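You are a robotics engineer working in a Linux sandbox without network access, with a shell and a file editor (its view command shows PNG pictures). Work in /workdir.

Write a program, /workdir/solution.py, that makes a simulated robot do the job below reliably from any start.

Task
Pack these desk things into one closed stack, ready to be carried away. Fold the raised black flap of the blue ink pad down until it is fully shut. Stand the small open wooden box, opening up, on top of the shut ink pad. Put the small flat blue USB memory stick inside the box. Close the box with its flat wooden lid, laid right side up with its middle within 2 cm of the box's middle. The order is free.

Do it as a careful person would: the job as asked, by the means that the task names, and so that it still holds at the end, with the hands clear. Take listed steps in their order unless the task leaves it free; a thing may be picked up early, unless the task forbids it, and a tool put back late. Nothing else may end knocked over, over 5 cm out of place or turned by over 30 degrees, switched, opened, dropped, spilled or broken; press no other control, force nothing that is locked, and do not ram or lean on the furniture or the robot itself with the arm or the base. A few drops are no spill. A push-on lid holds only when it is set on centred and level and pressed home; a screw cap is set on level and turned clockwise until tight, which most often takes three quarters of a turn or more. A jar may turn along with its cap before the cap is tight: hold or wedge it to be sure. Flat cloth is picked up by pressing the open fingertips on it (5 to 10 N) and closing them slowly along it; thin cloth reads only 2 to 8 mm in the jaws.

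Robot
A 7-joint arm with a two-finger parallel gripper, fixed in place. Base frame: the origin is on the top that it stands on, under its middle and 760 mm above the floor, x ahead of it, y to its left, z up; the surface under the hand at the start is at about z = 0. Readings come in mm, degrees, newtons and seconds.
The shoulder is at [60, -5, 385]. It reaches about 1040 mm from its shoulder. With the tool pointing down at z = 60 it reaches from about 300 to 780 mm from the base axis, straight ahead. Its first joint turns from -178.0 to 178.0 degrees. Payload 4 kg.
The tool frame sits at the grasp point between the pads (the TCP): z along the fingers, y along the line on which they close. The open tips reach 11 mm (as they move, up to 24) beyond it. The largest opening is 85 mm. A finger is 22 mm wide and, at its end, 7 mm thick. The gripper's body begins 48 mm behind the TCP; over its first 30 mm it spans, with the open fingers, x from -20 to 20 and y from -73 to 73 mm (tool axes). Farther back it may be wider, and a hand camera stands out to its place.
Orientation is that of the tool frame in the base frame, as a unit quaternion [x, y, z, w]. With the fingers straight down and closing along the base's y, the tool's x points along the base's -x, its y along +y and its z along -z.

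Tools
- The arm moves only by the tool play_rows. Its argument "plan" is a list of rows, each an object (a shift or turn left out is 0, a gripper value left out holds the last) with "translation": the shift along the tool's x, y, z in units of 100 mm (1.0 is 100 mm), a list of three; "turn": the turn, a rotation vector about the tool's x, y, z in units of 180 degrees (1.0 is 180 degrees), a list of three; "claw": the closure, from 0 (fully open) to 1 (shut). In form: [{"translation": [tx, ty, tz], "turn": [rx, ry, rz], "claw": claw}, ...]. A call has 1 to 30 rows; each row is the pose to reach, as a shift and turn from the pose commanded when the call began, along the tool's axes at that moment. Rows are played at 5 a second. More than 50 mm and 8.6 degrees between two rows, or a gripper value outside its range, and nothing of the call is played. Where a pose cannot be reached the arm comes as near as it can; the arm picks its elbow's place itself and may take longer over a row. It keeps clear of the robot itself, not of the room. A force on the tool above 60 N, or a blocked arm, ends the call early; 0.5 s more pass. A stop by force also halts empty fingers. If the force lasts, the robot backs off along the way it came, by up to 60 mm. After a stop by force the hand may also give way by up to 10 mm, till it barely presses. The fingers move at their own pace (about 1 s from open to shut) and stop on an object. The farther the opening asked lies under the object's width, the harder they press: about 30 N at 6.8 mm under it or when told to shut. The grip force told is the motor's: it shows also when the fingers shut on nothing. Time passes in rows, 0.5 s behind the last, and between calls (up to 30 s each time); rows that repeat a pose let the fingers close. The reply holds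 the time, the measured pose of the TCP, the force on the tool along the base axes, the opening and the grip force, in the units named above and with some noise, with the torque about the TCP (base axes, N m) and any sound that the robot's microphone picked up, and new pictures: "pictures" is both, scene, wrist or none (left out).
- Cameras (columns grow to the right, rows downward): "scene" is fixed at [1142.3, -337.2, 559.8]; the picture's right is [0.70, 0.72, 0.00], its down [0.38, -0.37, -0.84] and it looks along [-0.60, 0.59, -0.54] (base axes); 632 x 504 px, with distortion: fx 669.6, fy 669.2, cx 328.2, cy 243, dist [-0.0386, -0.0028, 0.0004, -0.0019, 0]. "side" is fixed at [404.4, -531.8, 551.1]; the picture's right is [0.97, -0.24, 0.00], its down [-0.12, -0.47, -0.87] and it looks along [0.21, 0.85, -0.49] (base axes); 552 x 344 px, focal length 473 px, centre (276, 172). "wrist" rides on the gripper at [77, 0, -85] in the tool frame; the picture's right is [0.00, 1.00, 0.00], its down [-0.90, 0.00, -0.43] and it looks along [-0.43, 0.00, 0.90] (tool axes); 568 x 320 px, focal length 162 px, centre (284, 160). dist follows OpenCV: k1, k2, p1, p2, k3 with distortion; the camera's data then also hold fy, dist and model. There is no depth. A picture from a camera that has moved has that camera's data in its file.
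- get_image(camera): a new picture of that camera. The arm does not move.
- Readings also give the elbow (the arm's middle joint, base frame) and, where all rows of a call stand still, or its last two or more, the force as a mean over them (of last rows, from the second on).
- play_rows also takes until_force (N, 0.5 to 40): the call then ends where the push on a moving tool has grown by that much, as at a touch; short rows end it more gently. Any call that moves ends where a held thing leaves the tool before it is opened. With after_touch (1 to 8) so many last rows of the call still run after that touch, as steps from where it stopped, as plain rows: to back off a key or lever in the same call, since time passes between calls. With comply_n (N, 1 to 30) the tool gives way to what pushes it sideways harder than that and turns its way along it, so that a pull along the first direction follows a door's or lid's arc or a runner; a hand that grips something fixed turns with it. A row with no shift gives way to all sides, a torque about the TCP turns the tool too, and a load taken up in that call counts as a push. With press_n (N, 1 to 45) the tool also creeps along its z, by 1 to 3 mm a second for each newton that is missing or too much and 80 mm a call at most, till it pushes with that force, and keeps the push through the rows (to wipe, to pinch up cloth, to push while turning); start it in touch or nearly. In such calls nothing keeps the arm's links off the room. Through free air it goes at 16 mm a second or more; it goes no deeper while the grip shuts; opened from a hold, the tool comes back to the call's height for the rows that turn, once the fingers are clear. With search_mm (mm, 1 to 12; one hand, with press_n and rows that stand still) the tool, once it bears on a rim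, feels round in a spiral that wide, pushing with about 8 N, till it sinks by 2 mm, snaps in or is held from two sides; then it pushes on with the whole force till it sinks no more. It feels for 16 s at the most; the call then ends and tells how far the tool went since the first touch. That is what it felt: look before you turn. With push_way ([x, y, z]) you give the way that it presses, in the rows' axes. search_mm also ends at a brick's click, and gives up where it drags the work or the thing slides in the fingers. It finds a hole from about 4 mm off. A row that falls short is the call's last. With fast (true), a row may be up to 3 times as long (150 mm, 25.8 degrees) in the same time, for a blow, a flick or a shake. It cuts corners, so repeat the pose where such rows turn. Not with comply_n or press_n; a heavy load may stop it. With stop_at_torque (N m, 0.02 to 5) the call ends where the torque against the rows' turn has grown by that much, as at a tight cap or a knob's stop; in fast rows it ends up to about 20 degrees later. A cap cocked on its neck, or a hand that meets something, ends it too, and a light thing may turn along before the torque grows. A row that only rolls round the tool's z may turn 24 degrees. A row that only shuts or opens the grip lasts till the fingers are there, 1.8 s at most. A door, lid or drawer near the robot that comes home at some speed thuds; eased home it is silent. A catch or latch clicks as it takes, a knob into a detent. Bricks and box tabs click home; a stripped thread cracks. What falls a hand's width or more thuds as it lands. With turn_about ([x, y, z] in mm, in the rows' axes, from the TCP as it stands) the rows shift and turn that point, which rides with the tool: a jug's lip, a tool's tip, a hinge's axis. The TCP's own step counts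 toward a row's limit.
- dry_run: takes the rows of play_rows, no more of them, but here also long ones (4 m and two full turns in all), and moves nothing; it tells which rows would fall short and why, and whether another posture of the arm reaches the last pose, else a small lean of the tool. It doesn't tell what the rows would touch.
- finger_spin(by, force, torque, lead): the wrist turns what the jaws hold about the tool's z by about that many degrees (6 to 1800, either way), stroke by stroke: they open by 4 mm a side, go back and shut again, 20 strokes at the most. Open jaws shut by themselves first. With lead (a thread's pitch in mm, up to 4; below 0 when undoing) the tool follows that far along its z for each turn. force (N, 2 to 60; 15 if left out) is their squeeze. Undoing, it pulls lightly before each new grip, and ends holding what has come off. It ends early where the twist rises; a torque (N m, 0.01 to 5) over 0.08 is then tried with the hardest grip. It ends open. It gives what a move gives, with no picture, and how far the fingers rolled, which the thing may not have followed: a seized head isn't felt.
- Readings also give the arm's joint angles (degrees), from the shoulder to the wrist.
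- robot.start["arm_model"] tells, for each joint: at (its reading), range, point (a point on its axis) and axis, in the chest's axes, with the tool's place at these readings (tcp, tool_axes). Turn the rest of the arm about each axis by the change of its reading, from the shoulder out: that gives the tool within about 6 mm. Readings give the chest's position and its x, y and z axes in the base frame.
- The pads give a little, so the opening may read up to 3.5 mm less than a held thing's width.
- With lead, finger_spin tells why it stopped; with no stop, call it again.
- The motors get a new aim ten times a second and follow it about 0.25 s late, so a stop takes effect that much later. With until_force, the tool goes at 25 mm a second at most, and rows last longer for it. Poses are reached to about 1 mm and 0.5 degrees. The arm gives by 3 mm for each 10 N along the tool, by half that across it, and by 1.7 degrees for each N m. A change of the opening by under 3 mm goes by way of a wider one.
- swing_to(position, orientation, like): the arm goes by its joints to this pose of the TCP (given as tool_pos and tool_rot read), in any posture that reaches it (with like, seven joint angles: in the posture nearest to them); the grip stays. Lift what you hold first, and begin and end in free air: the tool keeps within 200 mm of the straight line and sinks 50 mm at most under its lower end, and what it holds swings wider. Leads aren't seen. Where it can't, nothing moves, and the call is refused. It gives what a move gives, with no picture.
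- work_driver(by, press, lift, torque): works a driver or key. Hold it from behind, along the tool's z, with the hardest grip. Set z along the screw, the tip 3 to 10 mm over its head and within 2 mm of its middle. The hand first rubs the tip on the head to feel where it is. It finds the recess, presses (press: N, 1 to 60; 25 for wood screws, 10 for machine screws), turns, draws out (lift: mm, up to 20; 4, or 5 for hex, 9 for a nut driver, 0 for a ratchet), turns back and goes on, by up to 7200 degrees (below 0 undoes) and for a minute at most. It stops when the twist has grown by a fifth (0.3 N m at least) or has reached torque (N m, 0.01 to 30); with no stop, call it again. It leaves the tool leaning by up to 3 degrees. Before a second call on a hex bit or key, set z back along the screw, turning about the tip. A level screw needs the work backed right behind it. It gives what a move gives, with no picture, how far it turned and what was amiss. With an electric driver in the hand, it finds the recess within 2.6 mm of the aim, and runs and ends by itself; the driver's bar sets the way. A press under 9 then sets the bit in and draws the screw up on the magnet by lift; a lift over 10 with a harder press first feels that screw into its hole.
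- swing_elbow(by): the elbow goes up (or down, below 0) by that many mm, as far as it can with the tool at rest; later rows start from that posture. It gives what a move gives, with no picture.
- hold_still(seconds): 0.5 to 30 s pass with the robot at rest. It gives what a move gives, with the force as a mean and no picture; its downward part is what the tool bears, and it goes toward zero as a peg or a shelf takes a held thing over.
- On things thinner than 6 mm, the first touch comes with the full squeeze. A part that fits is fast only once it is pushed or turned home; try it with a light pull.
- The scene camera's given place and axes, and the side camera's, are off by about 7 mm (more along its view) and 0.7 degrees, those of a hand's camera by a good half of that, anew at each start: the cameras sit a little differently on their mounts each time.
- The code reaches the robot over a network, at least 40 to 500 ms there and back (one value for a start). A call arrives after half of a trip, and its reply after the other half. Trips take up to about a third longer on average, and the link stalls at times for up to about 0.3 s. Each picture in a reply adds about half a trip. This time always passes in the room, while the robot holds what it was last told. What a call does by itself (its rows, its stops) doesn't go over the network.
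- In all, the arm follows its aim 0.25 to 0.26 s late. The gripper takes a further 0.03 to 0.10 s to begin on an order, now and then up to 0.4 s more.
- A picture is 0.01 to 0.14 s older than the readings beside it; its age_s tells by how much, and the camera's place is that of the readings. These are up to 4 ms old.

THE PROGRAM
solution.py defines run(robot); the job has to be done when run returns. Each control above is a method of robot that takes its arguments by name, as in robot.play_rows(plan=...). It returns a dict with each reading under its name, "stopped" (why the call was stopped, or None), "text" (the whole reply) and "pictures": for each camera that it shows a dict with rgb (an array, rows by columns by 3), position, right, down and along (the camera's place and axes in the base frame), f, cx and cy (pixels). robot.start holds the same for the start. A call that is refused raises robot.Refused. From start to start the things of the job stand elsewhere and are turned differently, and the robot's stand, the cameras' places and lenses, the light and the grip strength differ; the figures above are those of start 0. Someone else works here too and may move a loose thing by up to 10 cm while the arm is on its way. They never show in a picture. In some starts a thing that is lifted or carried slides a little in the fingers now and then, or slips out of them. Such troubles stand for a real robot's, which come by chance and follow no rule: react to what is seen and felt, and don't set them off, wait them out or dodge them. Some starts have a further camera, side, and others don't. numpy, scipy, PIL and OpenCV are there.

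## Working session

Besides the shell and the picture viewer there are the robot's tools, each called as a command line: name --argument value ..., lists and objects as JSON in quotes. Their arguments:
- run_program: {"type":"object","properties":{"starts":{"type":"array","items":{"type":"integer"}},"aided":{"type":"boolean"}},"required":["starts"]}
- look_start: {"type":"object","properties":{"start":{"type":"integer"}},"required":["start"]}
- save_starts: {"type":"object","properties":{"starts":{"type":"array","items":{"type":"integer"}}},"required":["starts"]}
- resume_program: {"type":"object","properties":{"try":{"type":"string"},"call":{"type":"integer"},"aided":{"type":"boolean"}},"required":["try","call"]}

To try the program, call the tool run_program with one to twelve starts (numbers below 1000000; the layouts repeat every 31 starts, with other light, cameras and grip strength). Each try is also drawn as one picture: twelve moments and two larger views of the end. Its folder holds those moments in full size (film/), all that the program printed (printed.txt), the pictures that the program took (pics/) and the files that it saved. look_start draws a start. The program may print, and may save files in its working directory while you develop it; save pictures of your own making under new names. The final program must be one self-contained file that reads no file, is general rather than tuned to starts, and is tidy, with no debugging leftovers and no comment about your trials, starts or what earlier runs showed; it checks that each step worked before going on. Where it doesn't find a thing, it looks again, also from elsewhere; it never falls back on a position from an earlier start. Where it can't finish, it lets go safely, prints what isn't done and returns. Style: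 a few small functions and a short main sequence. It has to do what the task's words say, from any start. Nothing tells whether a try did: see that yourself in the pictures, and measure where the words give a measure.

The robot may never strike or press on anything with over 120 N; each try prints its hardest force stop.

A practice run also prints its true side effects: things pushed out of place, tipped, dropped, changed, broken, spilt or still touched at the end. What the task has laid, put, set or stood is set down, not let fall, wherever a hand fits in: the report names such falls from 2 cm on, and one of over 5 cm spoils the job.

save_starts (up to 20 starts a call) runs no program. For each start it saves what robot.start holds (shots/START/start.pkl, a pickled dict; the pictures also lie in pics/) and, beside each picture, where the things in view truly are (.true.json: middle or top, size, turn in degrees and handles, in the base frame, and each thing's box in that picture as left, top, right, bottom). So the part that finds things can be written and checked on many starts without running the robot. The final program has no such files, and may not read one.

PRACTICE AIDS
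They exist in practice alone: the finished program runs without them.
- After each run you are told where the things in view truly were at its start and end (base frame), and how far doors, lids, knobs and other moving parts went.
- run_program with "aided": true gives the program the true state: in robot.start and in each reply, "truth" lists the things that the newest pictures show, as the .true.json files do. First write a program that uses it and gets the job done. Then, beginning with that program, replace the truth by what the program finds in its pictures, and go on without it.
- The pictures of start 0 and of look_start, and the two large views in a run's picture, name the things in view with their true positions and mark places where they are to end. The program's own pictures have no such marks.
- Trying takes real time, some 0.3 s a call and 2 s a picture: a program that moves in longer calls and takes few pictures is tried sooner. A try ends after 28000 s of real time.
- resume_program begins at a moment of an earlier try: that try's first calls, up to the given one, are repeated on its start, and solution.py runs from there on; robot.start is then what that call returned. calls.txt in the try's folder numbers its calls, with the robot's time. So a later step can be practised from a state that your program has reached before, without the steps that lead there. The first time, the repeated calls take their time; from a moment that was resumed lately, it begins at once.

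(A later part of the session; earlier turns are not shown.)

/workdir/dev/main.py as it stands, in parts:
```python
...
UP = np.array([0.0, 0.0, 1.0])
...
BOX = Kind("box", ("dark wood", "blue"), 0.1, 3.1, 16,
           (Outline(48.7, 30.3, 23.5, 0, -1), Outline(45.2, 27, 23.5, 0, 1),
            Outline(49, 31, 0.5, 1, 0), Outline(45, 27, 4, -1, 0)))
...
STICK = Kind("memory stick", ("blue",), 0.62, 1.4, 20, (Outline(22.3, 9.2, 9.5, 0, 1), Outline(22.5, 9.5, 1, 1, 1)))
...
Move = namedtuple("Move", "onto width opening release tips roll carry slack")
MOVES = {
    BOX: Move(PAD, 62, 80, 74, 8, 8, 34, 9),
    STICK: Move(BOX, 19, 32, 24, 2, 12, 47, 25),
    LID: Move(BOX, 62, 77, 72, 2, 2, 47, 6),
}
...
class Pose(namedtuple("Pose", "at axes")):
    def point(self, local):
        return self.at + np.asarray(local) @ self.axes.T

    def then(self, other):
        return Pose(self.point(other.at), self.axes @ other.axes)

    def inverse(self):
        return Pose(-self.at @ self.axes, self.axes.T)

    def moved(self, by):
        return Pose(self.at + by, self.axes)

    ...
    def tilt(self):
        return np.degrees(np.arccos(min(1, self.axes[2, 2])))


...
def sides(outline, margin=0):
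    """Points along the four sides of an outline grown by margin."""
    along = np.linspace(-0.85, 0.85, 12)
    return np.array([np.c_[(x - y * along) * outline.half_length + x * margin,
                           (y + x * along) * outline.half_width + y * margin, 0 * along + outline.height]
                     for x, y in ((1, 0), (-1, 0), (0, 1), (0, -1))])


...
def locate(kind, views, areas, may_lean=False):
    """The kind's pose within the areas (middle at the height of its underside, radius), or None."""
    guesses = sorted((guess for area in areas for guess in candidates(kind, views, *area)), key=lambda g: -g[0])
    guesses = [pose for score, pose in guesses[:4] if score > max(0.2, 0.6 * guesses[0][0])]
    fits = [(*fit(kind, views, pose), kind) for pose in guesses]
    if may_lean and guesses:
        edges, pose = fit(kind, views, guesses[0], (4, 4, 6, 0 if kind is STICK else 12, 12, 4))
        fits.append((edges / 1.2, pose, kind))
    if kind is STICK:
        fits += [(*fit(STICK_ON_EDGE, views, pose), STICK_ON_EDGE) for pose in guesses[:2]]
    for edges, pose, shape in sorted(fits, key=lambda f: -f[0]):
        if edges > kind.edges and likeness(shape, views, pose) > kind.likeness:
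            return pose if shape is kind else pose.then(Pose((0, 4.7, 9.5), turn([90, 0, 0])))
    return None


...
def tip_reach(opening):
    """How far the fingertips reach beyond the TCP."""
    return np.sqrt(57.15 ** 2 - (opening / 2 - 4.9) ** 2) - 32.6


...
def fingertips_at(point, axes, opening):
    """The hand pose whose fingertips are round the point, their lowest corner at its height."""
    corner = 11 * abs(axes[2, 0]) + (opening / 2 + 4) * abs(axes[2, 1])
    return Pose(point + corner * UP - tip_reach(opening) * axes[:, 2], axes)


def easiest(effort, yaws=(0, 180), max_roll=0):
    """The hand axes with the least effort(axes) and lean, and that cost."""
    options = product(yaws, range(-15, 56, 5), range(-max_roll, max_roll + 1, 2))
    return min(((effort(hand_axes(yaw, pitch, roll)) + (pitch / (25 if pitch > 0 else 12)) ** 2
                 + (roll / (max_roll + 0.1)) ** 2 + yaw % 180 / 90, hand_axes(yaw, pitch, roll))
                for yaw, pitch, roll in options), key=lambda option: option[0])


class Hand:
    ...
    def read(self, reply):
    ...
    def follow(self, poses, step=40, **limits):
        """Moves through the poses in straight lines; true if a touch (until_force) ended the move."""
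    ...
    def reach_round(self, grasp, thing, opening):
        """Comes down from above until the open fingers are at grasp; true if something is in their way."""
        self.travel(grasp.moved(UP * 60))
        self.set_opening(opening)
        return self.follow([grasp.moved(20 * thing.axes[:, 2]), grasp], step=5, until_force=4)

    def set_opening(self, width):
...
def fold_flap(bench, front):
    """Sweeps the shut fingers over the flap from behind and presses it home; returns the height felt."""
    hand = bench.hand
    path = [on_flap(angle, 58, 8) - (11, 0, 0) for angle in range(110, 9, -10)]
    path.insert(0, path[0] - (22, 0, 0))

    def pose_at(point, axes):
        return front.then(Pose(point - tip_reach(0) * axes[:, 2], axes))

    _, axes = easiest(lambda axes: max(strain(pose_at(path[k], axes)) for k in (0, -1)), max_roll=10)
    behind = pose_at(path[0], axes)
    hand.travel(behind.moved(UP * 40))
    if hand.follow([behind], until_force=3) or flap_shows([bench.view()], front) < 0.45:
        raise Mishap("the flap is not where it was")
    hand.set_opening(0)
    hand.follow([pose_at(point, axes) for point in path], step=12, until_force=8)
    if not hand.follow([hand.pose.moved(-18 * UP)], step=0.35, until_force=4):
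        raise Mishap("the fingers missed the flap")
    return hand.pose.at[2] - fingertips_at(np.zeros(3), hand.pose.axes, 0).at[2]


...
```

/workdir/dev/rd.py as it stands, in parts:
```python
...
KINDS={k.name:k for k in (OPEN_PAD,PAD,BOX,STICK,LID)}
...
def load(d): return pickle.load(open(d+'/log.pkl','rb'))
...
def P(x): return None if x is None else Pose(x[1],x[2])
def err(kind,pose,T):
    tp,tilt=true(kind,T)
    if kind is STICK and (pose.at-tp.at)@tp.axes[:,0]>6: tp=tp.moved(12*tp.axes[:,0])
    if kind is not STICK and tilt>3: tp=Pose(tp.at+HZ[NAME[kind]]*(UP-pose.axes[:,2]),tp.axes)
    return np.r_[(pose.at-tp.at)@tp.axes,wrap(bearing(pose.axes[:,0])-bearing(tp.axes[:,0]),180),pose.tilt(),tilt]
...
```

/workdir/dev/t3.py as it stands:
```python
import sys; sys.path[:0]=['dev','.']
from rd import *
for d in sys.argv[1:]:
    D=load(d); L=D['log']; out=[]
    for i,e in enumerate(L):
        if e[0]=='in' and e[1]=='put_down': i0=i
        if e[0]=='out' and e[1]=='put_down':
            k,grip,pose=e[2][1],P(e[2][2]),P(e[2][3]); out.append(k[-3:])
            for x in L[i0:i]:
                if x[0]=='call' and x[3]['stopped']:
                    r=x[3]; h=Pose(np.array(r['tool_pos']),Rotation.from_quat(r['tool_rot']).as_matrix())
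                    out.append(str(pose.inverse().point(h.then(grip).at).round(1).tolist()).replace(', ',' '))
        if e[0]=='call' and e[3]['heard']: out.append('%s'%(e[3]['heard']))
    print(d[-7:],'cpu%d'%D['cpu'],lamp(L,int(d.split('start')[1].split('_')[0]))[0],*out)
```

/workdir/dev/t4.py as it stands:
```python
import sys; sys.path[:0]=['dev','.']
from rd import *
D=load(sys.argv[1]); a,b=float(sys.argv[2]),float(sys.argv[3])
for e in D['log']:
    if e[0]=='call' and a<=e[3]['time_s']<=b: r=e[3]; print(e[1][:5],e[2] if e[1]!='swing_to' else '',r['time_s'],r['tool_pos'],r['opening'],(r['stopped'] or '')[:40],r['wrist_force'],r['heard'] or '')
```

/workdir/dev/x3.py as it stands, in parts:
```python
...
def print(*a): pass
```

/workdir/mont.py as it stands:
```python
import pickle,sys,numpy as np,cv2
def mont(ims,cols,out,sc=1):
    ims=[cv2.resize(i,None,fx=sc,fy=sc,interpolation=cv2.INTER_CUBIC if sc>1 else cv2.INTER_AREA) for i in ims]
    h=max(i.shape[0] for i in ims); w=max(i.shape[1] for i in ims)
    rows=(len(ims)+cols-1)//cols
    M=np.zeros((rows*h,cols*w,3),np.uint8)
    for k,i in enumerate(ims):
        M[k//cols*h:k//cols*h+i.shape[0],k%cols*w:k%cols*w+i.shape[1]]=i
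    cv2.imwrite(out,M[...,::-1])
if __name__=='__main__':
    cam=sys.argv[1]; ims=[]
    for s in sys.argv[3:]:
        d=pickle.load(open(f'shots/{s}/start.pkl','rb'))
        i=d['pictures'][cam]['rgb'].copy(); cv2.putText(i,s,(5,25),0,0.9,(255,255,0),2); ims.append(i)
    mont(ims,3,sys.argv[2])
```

```bash
cd /workdir && cp dev/main.py dev/main_v4.py; python dev/rd.py runs/022_start124 runs/022_start130 runs/022_start132 runs/022_start134 | grep -v FLAP | sed 's/open[0-9?]* box.*cal\[.*//; s/lid#[0-9]*\[[^]]*\] box#/box#/g' | cut -c1-230; python dev/t3.py runs/022_start* | cut -c1-150
```

```text
runs/022_start124 cpu 61 lamp (120, 'module', 130.6) 
  115 HOLD box#15[-0.3 -0.8 0.4] c:box#16[-0.1 -0.4 0.3] _AIM c:pad#17[0.6 0.1 -0.1] DOWN box#19[0.9 0.4 -0.1] stick#19- => stick 
  181 HOLD stick#21[0.5 -0.7 -0.7] c:ick#22[1.7 -0.1 -1.5] NONE DRAG box#24[0.8 0.3 0.1] stick#24- => stick 
  253 HOLD stick#26[1.0 -0.8 -1.9] c:ick#27[2.9 -0.2 -1.4] NONE DRAG box#29[0.8 0.3 -0.5] stick#29- => stick 
  313 HOLD stick#31[1.8 0.0 -1.7] c:ick#32[3.4 0.2 -1.9] _AIM c:box#33[0.9 -0.3 0.1] DOWN box#35[0.2 0.2 -0.5] stick#35[1.4 0.2 -0.4] => lid 
  358 HOLD lid#37[-0.2 0.4 -0.1] c:lid#38[0.8 0.3 0.4] _AIM c:box#39[0.3 -0.1 -0.6] DOWN lid#41[0.7 -1.0 0.1] => lid E_UP lid#43[0.8 -0.5 0.7] => None
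runs/022_start130 cpu 78 lamp (45, 'upper', 80.3) 
  106 HOLD box#15[-0.6 0.0 0.3] c:box#16[-0.1 0.4 -0.3] _AIM c:pad#17[0.5 0.2 -0.4] DOWN box#19[-0.5 -0.2 0.1] lid#19[-0.5 0.2 0.1] stick#19- => stick 
  145 HOLD stick#21[-0.0 0.7 0.1] c:ick#22[0.8 0.9 0.3] _AIM c:box#23[-0.1 -0.3 -0.0] DOWN box#25[-0.8 -0.3 -0.2] lid#25[-0.5 0.1 -0.1] stick#25[-0.1 0.3 0.7] => lid 
  191 HOLD lid#27[0 2 1 -1 18 0] c:lid#28- RAISE ('the lid is not where it was') lid#30[-0.4 0.4 0.1] box#30[-0.6 -0.2 -0.3] lid#30[-0.4 0.4 0.1] stick#30[0.1 0.6 0.3] => lid 
  226 HOLD lid#32[0 2 0 -1 18 0] c:lid#33[0.4 1.6 -0.6] NONE DRAG lid#35[0.2 -0.1 -0.3] box#35[-0.1 0.2 0.3] lid#35[0.2 -0.1 -0.3] stick#35[0.6 -0.4 0.1] => lid 
  279 HOLD lid#37[-0.0 -0.1 -0.2] c:lid#38[0.0 0.1 -0.0] NONE DRAG box#40[-0.4 -0.3 0.5] stick#40[0.0 0.1 -0.3] => lid 
  332 HOLD lid#42[0.1 0.3 0.2] c:lid#43[0.0 0.2 0.3] _AIM c:box#44[0.1 -0.3 0.2] DOWN lid#46[0.1 0.3 0.4] => lid E_UP lid#48[-0.4 0.2 -0.0] => None
runs/022_start132 cpu 70 lamp (128, 'module', 123.9) 
  99 HOLD box#15[0.1 -0.4 0.0] c:box#16- RAISE ('the box is not where it was') box#18- => box 
  134 HOLD box#20[0.5 0.4 -0.2] box#22[0.3 -0.6 0.0] c:box#23[0.6 -0.7 0.1] _AIM c:pad#24[-0.9 1.4 0.4] DOWN box#26[0.6 -1.2 0.6] stick#26- => stick 
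  189 HOLD stick#28[0.5 -0.4 -0.5] c:ick#29[2.6 -0.2 -1.3] NONE DRAG box#31[0.6 -0.9 0.3] stick#31- => stick 
  249 HOLD stick#33[1 -2 5 26 90 90] NONE DRAG box#35[0.5 -1.1 0.3] stick#35- => stick 
  290 HOLD stick#37[-0.3 0.2 -0.1] c:ick#38[-2.1 0.4 -0.7] _AIM c:box#39[0.5 -1.0 0.2] DOWN box#41[0.5 -1.0 0.6] stick#41[-1.5 0.4 -0.7] => lid 
  336 HOLD lid#43[-0.2 -0.3 -0.2] c:lid#44[0.7 0.2 0.1] _AIM c:box#45[1.1 -0.1 0.4] DOWN lid#47[-0.2 -1.2 0.7] => lid E_UP lid#49[0.4 -0.5 0.7] => None
runs/022_start134 cpu 76 lamp (111, 'module', 191.7) 
  95 HOLD box? box10 box#20[0.6 -0.5 0.2] c:box#21- RAISE ('the box is not where it was') box#23- => box 
  157 HOLD box#25[0.0 0.2 -0.1] box#27[0.1 -0.4 -0.3] c:box#28[0.3 0.1 -0.2] STOP(stopped in row 1: the held thi) box#30- => box 
  202 HOLD box#32[0.6 -0.6 -0.5] c:box#33[0.5 -0.5 -0.3] _AIM STOP(stopped in row 5: the held thi) RAISE ('the thing slipped out of the fingers') STOP(stopped in row 1: the held thi) box#35- => box 
  246 HOLD box#37[-0.1 -0.2 0.1] box#39[0.2 -0.7 0.5] c:box#40[0.8 -0.9 0.6] _AIM RAISE ('the thing slipped out of the fingers') STOP(stopped in row 2: the held thi) box#42- => box 
  286 HOLD box#44[1 -1 -1 1 16 17] c:box#45[1.0 -0.8 1.8] _AIM c:pad#46[-0.6 -0.2 0.3] DOWN box#48[0.1 0.1 0.5] stick#48[0.2 -0.4 -0.0] => stick 
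  329 HOLD stick#50[-0.0 -0.2 0.6] c:ick#51[1.1 -0.2 -0.8] _AIM c:box#52[0.3 -0.1 0.5] DOWN box#54[-0.3 -0.2 -0.4] stick#54[0.5 -0.7 -0.2] => lid 
  377 HOLD lid#56[0.2 -0.8 0.3] c:lid#57[0.9 -0.6 0.6] _AIM c:box#58[-0.2 -0.6 -0.6] DOWN RAISE ('the thing slipped out of the fingers') lid#60[0.4 -0.5 0.6] => lid E_UP lid#62[0.1 -0.9 0.7] => None
tart124 cpu61 120 thud box [-0.3 0.4 0.2] ick [-1.2 -0.6 0.1] lid [0.3 -1.8 5.5]
tart125 cpu60 47 thud box [0.2 -0.8 0.0] ick [0.6 0.8 -0.0] lid [0.7 0.3 1.5]
tart126 cpu48 1000000000.0 box [0.2 0.4 -0.3] ick [0.5 -1.0 -0.2] lid [-0.3 -0.4 0.1]
tart127 cpu62 55 thud box [1.3 -1.6 4.3] lid [-0.6 -1.1 0.1]
tart130 cpu78 45 thud box [0.8 0.3 -0.0] ick [0.6 2.3 -0.1] lid [1.0 -0.9 0.9]
tart132 cpu70 128 thud box [0.4 0.8 0.4] ick [-0.5 -0.1 -0.0] lid [0.0 0.3 -0.0]
tart133 cpu50 143 thud box [0.6 -0.9 -0.3] ick [1.2 -0.5 0.3] lid [1.0 -1.0 0.5]
tart134 cpu76 111 box [-0.2 0.3 1.6] ick [0.7 -0.5 0.1]
tart139 cpu47 60 thud box [-0.9 -0.2 -0.1] ick [-0.0 -0.1 -0.1] lid [1.0 0.3 0.3]
tart144 cpu48 46 thud box [1.2 -0.1 0.2] ick [-1.2 0.6 0.3] lid [1.5 -0.2 0.2]
```

```bash
cd /workdir && python dev/t4.py runs/022_start124 200 226 | tail -12 | cut -c1-150; echo; python dev/t4.py runs/022_start132 205 228 | tail -12 | cut -c1-150; echo; python dev/t4.py runs/022_start130 285 302 | cut -c1-150; python - <<'EOF'
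import sys; sys.path[:0]=['dev','.']
from rd import *
for d in sorted(glob.glob('runs/01[378]_start*')+glob.glob('runs/02[02]_start*')):
    L=load(d)['log']
    for i,e in enumerate(L):
        if e[0]=='out' and e[1]=='confirm' and e[2][0]=='memory stick':
            r=[x for x in L[:i] if x[0]=='call'][-1][3]; h=Pose(np.array(r['tool_pos']),Rotation.from_quat(r['tool_rot']).as_matrix())
            p=P(e[2][2]); loc=p.inverse().then(h); z=loc.axes[2]
            corner=11*abs(z[0])+(r['opening']/2+4)*abs(z[1]); tip=loc.point(tip_reach(r['opening'])*UP)[2]-corner
            if r['stopped'] or abs(z[0])>.2: print(d[5:],'pitch %.0f roll %.0f tip %.1f'%(np.degrees(np.arcsin(z[0])),np.degrees(np.arcsin(z[1])),tip),'BLOCKED' if r['stopped'] else '')
EOF
```

```text
play_ {} 204.8 [769.1, 36.7, 87.3] 85.2  [0.1, 0.1, 0.0] 
swing  206.4 [769.2, 37.2, 87.7] 85.2  [0.2, 0.5, -0.2] 
play_ {} 207.2 [767.3, 35.8, 87.5] 85.2  [0.0, 0.0, -0.1] 
play_ {} 208.7 [767.5, 35.8, 87.7] 32.5  [0.0, 0.4, 1.2] 
play_ {'until_force': 4} 212.0 [766.7, 36.7, 29.1] 32.5  [-0.8, -0.1, 0.3] 
play_ {} 214.2 [768.2, 36.4, 33.6] 7.6  [-1.6, 0.0, 5.4] 
play_ {} 216.0 [768.2, 36.4, 33.2] 32.4  [0.8, 0.2, -0.1] 
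play_ {} 218.3 [769.1, 39.1, 102.1] 32.4  [-0.8, 0.2, 0.6] 
play_ {} 219.8 [769.0, 39.1, 102.1] 0.1  [0.2, -0.7, 0.5] 
play_ {} 221.7 [767.4, 37.1, 100.4] 0.1  [-0.4, -0.3, 0.6] 
play_ {} 223.3 [766.2, 37.4, 92.6] 0.1  [-0.5, -0.8, 0.7] 
play_ {} 225.0 [766.9, 36.4, 90.2] 0.1  [-0.6, -0.9, 0.1] 

play_ {} 210.2 [800.7, 88.2, 95.8] 85.4  [0.0, 0.5, 0.9] 
swing  211.3 [800.7, 88.0, 95.9] 85.4  [0.4, 0.8, 0.1] 
play_ {} 212.7 [816.5, 86.6, 88.3] 85.4  [-0.4, -0.2, -0.1] 
play_ {} 213.4 [816.4, 86.5, 88.3] 85.4  [0.4, 0.3, 0.9] 
play_ {} 214.8 [814.8, 86.2, 88.2] 31.6  [0.4, 0.0, -0.2] 
play_ {'until_force': 4} 218.0 [817.0, 86.6, 29.4] 31.6  [0.7, 0.6, 0.1] 
play_ {} 219.6 [817.8, 87.5, 32.7] 9.5  [-1.4, 0.5, 3.4] 
play_ {} 220.8 [816.2, 87.0, 29.1] 31.4  [-0.5, -0.3, 0.5] 
play_ {} 222.5 [817.4, 88.5, 111.5] 31.4  [0.2, 0.5, 0.4] 
play_ {} 223.6 [817.5, 88.3, 111.4] 0.0  [0.1, 0.1, -0.6] 
play_ {} 225.4 [816.0, 86.4, 101.4] 0.0  [0.4, -0.3, 0.5] 
play_ {} 227.2 [816.5, 86.9, 93.4] 0.0  [0.4, 0.0, 0.1] 

play_ {} 287.9 [655.2, 175.5, 72.0] 85.0  [0.1, 0.3, -0.2] 
play_ {} 290.0 [562.9, 236.2, 69.3] 85.0  [-0.6, 0.4, 0.0] 
play_ {} 291.6 [564.5, 234.0, 70.7] 85.0  [0.3, -0.1, -0.9] 
play_ {} 293.0 [632.6, 255.8, 70.5] 85.0  [0.4, 0.6, 0.2] 
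play_ {} 293.9 [630.4, 256.0, 68.9] 85.0  [1.8, -0.1, -0.3] 
play_ {} 297.1 [657.2, 259.1, 42.2] 85.0  [0.4, -0.3, 0.1] 
play_ {} 297.9 [657.3, 258.7, 42.5] 85.0  [-0.1, 0.0, 0.2] 
play_ {} 299.0 [657.2, 258.7, 41.7] 77.1  [0.4, 0.1, 1.0] 
play_ {'until_force': 4} 301.2 [657.9, 258.7, 11.8] 77.1 stopped in row 8: the force on the tool  [-1.2, 0.1, 0.2] 
018_start115 pitch 0 roll 4 tip 36.9 BLOCKED
018_start115 pitch 0 roll 4 tip 30.2 BLOCKED
018_start97 pitch 0 roll 0 tip 10.1 BLOCKED
020_start107 pitch 0 roll 0 tip 15.9 BLOCKED
020_start123 pitch 10 roll 0 tip 8.1 BLOCKED
020_start123 pitch 5 roll -2 tip 7.8 BLOCKED
020_start123 pitch 5 roll -2 tip 7.8 BLOCKED
020_start123 pitch 5 roll -2 tip 8.0 BLOCKED
020_start123 pitch 5 roll -0 tip 7.9 BLOCKED
020_start123 pitch 5 roll -0 tip 8.0 BLOCKED
020_start123 pitch 5 roll 0 tip 7.8 BLOCKED
020_start123 pitch 5 roll -0 tip 8.0 BLOCKED
020_start123 pitch 5 roll -0 tip 7.8 BLOCKED
020_start123 pitch 5 roll 0 tip 7.9 BLOCKED
020_start123 pitch 5 roll 0 tip 8.1 BLOCKED
```

```bash
cd /workdir && cat > dev/t15.py <<'EOF'
import sys; sys.path[:0]=['dev','.']
from rd import *
kind=sys.argv[1]; W=MOVES[KINDS[kind]].width; ok=[]
for d in sys.argv[2:]:
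    D=load(d); L=D['log']
    for i,e in enumerate(L):
        if e[0]=='out' and e[1]=='confirm' and e[2][0]==kind and e[4] and [x for x in L[:i] if x[0]=='in' and x[1] in('pick_up','take_hold','take_aim')][-1][1]!='take_aim':
            r=[x for x in L[:i] if x[0]=='call'][-1][3]; n=[x for x in L[i:] if x[0]=='call'][0][3]
            if r['stopped'] and abs(n['opening']-r['opening'])<2: continue
            h=Pose(np.array(r['tool_pos']),Rotation.from_quat(r['tool_rot']).as_matrix())
            p=P(e[2][2]); loc=p.inverse().then(h); z=loc.axes[2]
            tips=sorted(loc.point((0,s*W/2,tip_reach(W)))[2] for s in(-1,1))
            s='%s pitch %.0f roll %.0f tips %.1f %.1f dy %.1f rose %.1f open %.1f %s'%(d[5:],np.degrees(np.arcsin(z[0])),abs(np.degrees(np.arcsin(z[1]))),*tips,loc.point((0,0,tip_reach(W)))[1],n['tool_pos'][2]-r['tool_pos'][2],n['opening'],'touch' if r['stopped'] else '')
            if abs(z[1])>.05 or abs(n['opening']-W)>2: print(s)
            else: ok.append(tips[0])
print(len(ok),np.percentile(ok,[0,10,50,90,100]).round(1))
EOF
python dev/t15.py "memory stick" runs/01[3578]_start* runs/019_start9 runs/016_start9 runs/02[012]_start*;  python dev/t15.py lid runs/01[78]_start* runs/02[012]_start*
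```

```text
013_start0 pitch -0 roll 8 tips 3.4 5.9 dy 0.5 rose 0.0 open 18.4 
013_start10 pitch -0 roll 10 tips 3.4 6.8 dy -1.1 rose -0.4 open 18.8 
013_start2 pitch -0 roll 4 tips 2.9 4.2 dy 0.2 rose -0.2 open 19.2 
013_start20 pitch -0 roll 4 tips 2.0 3.2 dy -0.4 rose 0.4 open 19.1 
015_start3 pitch 0 roll 0 tips 5.8 5.8 dy -1.8 rose 77.6 open 31.6 
017_start53 pitch -0 roll 4 tips 2.3 3.7 dy -0.1 rose -0.3 open 19.1 
017_start57 pitch 0 roll 4 tips 2.2 3.4 dy 0.1 rose 0.7 open 18.4 
017_start57 pitch 5 roll 4 tips 2.9 4.2 dy 0.1 rose 0.7 open 18.8 
017_start57 pitch 5 roll 4 tips 3.4 4.7 dy 0.1 rose 0.4 open 18.8 
017_start70 pitch -0 roll 10 tips 2.6 6.0 dy 0.5 rose -0.1 open 18.9 
018_start115 pitch 0 roll 4 tips 2.6 3.8 dy -0.2 rose 0.3 open 19.0 
018_start115 pitch 0 roll 4 tips 2.5 3.9 dy 0.0 rose -0.1 open 19.5 
018_start98 pitch -0 roll 6 tips 2.3 4.3 dy 1.0 rose 0.5 open 19.0 
019_start9 pitch 5 roll 10 tips 2.1 5.4 dy -1.0 rose 0.3 open 19.4 
016_start9 pitch 5 roll 10 tips 3.2 6.4 dy -1.4 rose 0.8 open 18.5 
016_start9 pitch 15 roll 0 tips 5.5 5.6 dy 1.3 rose 0.3 open 9.6 
020_start117 pitch -0 roll 8 tips 1.9 4.6 dy -0.3 rose 0.5 open 19.1 
021_start107 pitch -5 roll 6 tips 3.6 5.5 dy 0.4 rose 0.3 open 18.8 
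021_start17 pitch 0 roll 8 tips 2.9 5.6 dy -0.1 rose 0.1 open 18.7 
021_start24 pitch -0 roll 8 tips 2.1 4.7 dy -0.2 rose 0.5 open 19.2 
021_start24 pitch -0 roll 8 tips 1.4 4.2 dy 0.8 rose 0.5 open 18.9 
021_start24 pitch -5 roll 6 tips 3.0 5.0 dy -0.3 rose 0.5 open 19.4 
021_start4 pitch -0 roll 8 tips 2.4 5.0 dy 1.8 rose 0.4 open 19.3 
021_start4 pitch -5 roll 8 tips 3.9 6.6 dy -0.8 rose 0.3 open 18.9 
022_start124 pitch -0 roll 8 tips 3.5 6.2 dy 0.6 rose 4.5 open 7.6 
022_start124 pitch -0 roll 8 tips 4.1 6.8 dy -2.1 rose 2.5 open 9.4 
022_start124 pitch 0 roll 8 tips 0.6 3.3 dy 0.8 rose 0.2 open 19.0 
022_start126 pitch 0 roll 4 tips 1.6 3.0 dy -0.1 rose 0.4 open 19.3 
022_start132 pitch -0 roll 10 tips 3.6 6.9 dy -0.8 rose 3.3 open 9.5 
022_start132 pitch 5 roll 6 tips 3.5 5.6 dy 0.4 rose 0.2 open 19.0 
022_start133 pitch 5 roll 10 tips 2.9 6.2 dy -0.4 rose 0.5 open 18.7 
022_start134 pitch -0 roll 10 tips 2.0 5.3 dy 0.2 rose 0.1 open 19.2 
022_start144 pitch 0 roll 4 tips 0.9 2.3 dy 0.9 rose 0.7 open 19.4 
45 [-0.   0.8  2.2  3.4  5.7]
020_start107 pitch -0 roll 0 tips 4.6 4.8 dy 0.0 rose 6.0 open 48.8 
45 [-0.5  1.5  3.   5.2  8.3]
```

```bash
cd /workdir && python - <<'EOF'
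import sys; sys.path[:0]=['dev','.']
from rd import *
T=[];F=[]
for d in sorted(glob.glob('runs/01[3-9]_start*')+glob.glob('runs/02[12]_start*')):
    if not os.path.exists(d+'/log.pkl'): continue
    D=load(d); desk=0
    for e in D['log']:
        if e[0]=='out' and e[1]=='calibrate': desk=e[4][1]
        if e[0]=='out' and e[1]=='locate' and e[4] and 0.1<P(e[4]).tilt()<85:
            k=KINDS[e[2][0]]; p=P(e[4]); tr=D['pics'][e[2][1][-1][1]]['truth']
            if not tr: continue
            er=err(k,p,tr); low=p.point(sides(k.outlines[0])*(1,1,0))[...,2].min()-desk
            good=np.hypot(*er[:2])<8 and (abs(er[4]-er[5])<8 or k is STICK)
            (T if good else F).append((round(low,1),k.name[-3:],round(p.tilt())))
print('true',sorted(T)[:14],len(T)); print('false',sorted(F))
EOF
python - <<'EOF'
p='dev/main.py'
s=open(p).read()
def rep(old,new):
    global s
    assert s.count(old)==1,old
    s=s.replace(old,new)
rep("STICK: Move(BOX, 19, 32, 24, 2, 12, 47, 25)","STICK: Move(BOX, 19, 32, 24, -0.5, 12, 47, 25)")
rep("LID: Move(BOX, 62, 77, 72, 2, 2, 47, 6)","LID: Move(BOX, 62, 77, 72, 1, 2, 47, 6)")
rep('''        return self.follow([grasp.moved(20 * thing.axes[:, 2]), grasp], step=5, until_force=4)
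''','''        touched = self.follow([grasp.moved(20 * thing.axes[:, 2]), grasp], step=5, until_force=4)
        return touched and tip_height(thing.inverse().then(self.pose), opening) > 3
''')
rep('''def easiest(''','''def tip_height(pose, opening):
    return pose.at[2] - fingertips_at(0, pose.axes, opening).at[2]


def easiest(''')
rep("    return hand.pose.at[2] - fingertips_at(np.zeros(3), hand.pose.axes, 0).at[2]\n","    return tip_height(hand.pose, 0)\n")
rep('''        fits.append((edges / 1.2, pose, kind))
''','''        if pose.point(sides(kind.outlines[0]) * (1, 1, 0))[..., 2].min() > min(at[2] for at, _ in areas) - 7:
            fits.append((edges / 1.2, pose, kind))
''')
open(p,'w').write(s)
EOF
```

```text
true [(np.float64(-12.2), 'lid', 46), (np.float64(-12.0), 'ick', 21), (np.float64(-9.2), 'ick', 20), (np.float64(-8.7), 'lid', 21), (np.float64(-8.4), 'lid', 19), (np.float64(-7.2), 'ick', 31), (np.float64(-5.6), 'lid', 48), (np.float64(-5.0), 'lid', 17), (np.float64(-4.9), 'lid', 17), (np.float64(-4.8), 'lid', 6), (np.float64(-4.2), 'lid', 15), (np.float64(-3.9), 'lid', 7), (np.float64(-3.6), 'lid', 16), (np.float64(-3.3), 'lid', 16)] 66
false [(np.float64(-26.7), 'box', 54), (np.float64(-14.7), 'lid', 18), (np.float64(-13.3), 'lid', 18), (np.float64(-4.3), 'lid', 21), (np.float64(-2.0), 'lid', 12), (np.float64(-1.0), 'lid', 12), (np.float64(8.5), 'lid', 6), (np.float64(8.8), 'lid', 26), (np.float64(9.4), 'lid', 17), (np.float64(9.8), 'lid', 15), (np.float64(13.2), 'lid', 17), (np.float64(17.3), 'lid', 18), (np.float64(17.7), 'lid', 17), (np.float64(18.7), 'lid', 17), (np.float64(19.7), 'lid', 18), (np.float64(33.5), 'lid', 20), (np.float64(37.3), 'lid', 10)]
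```

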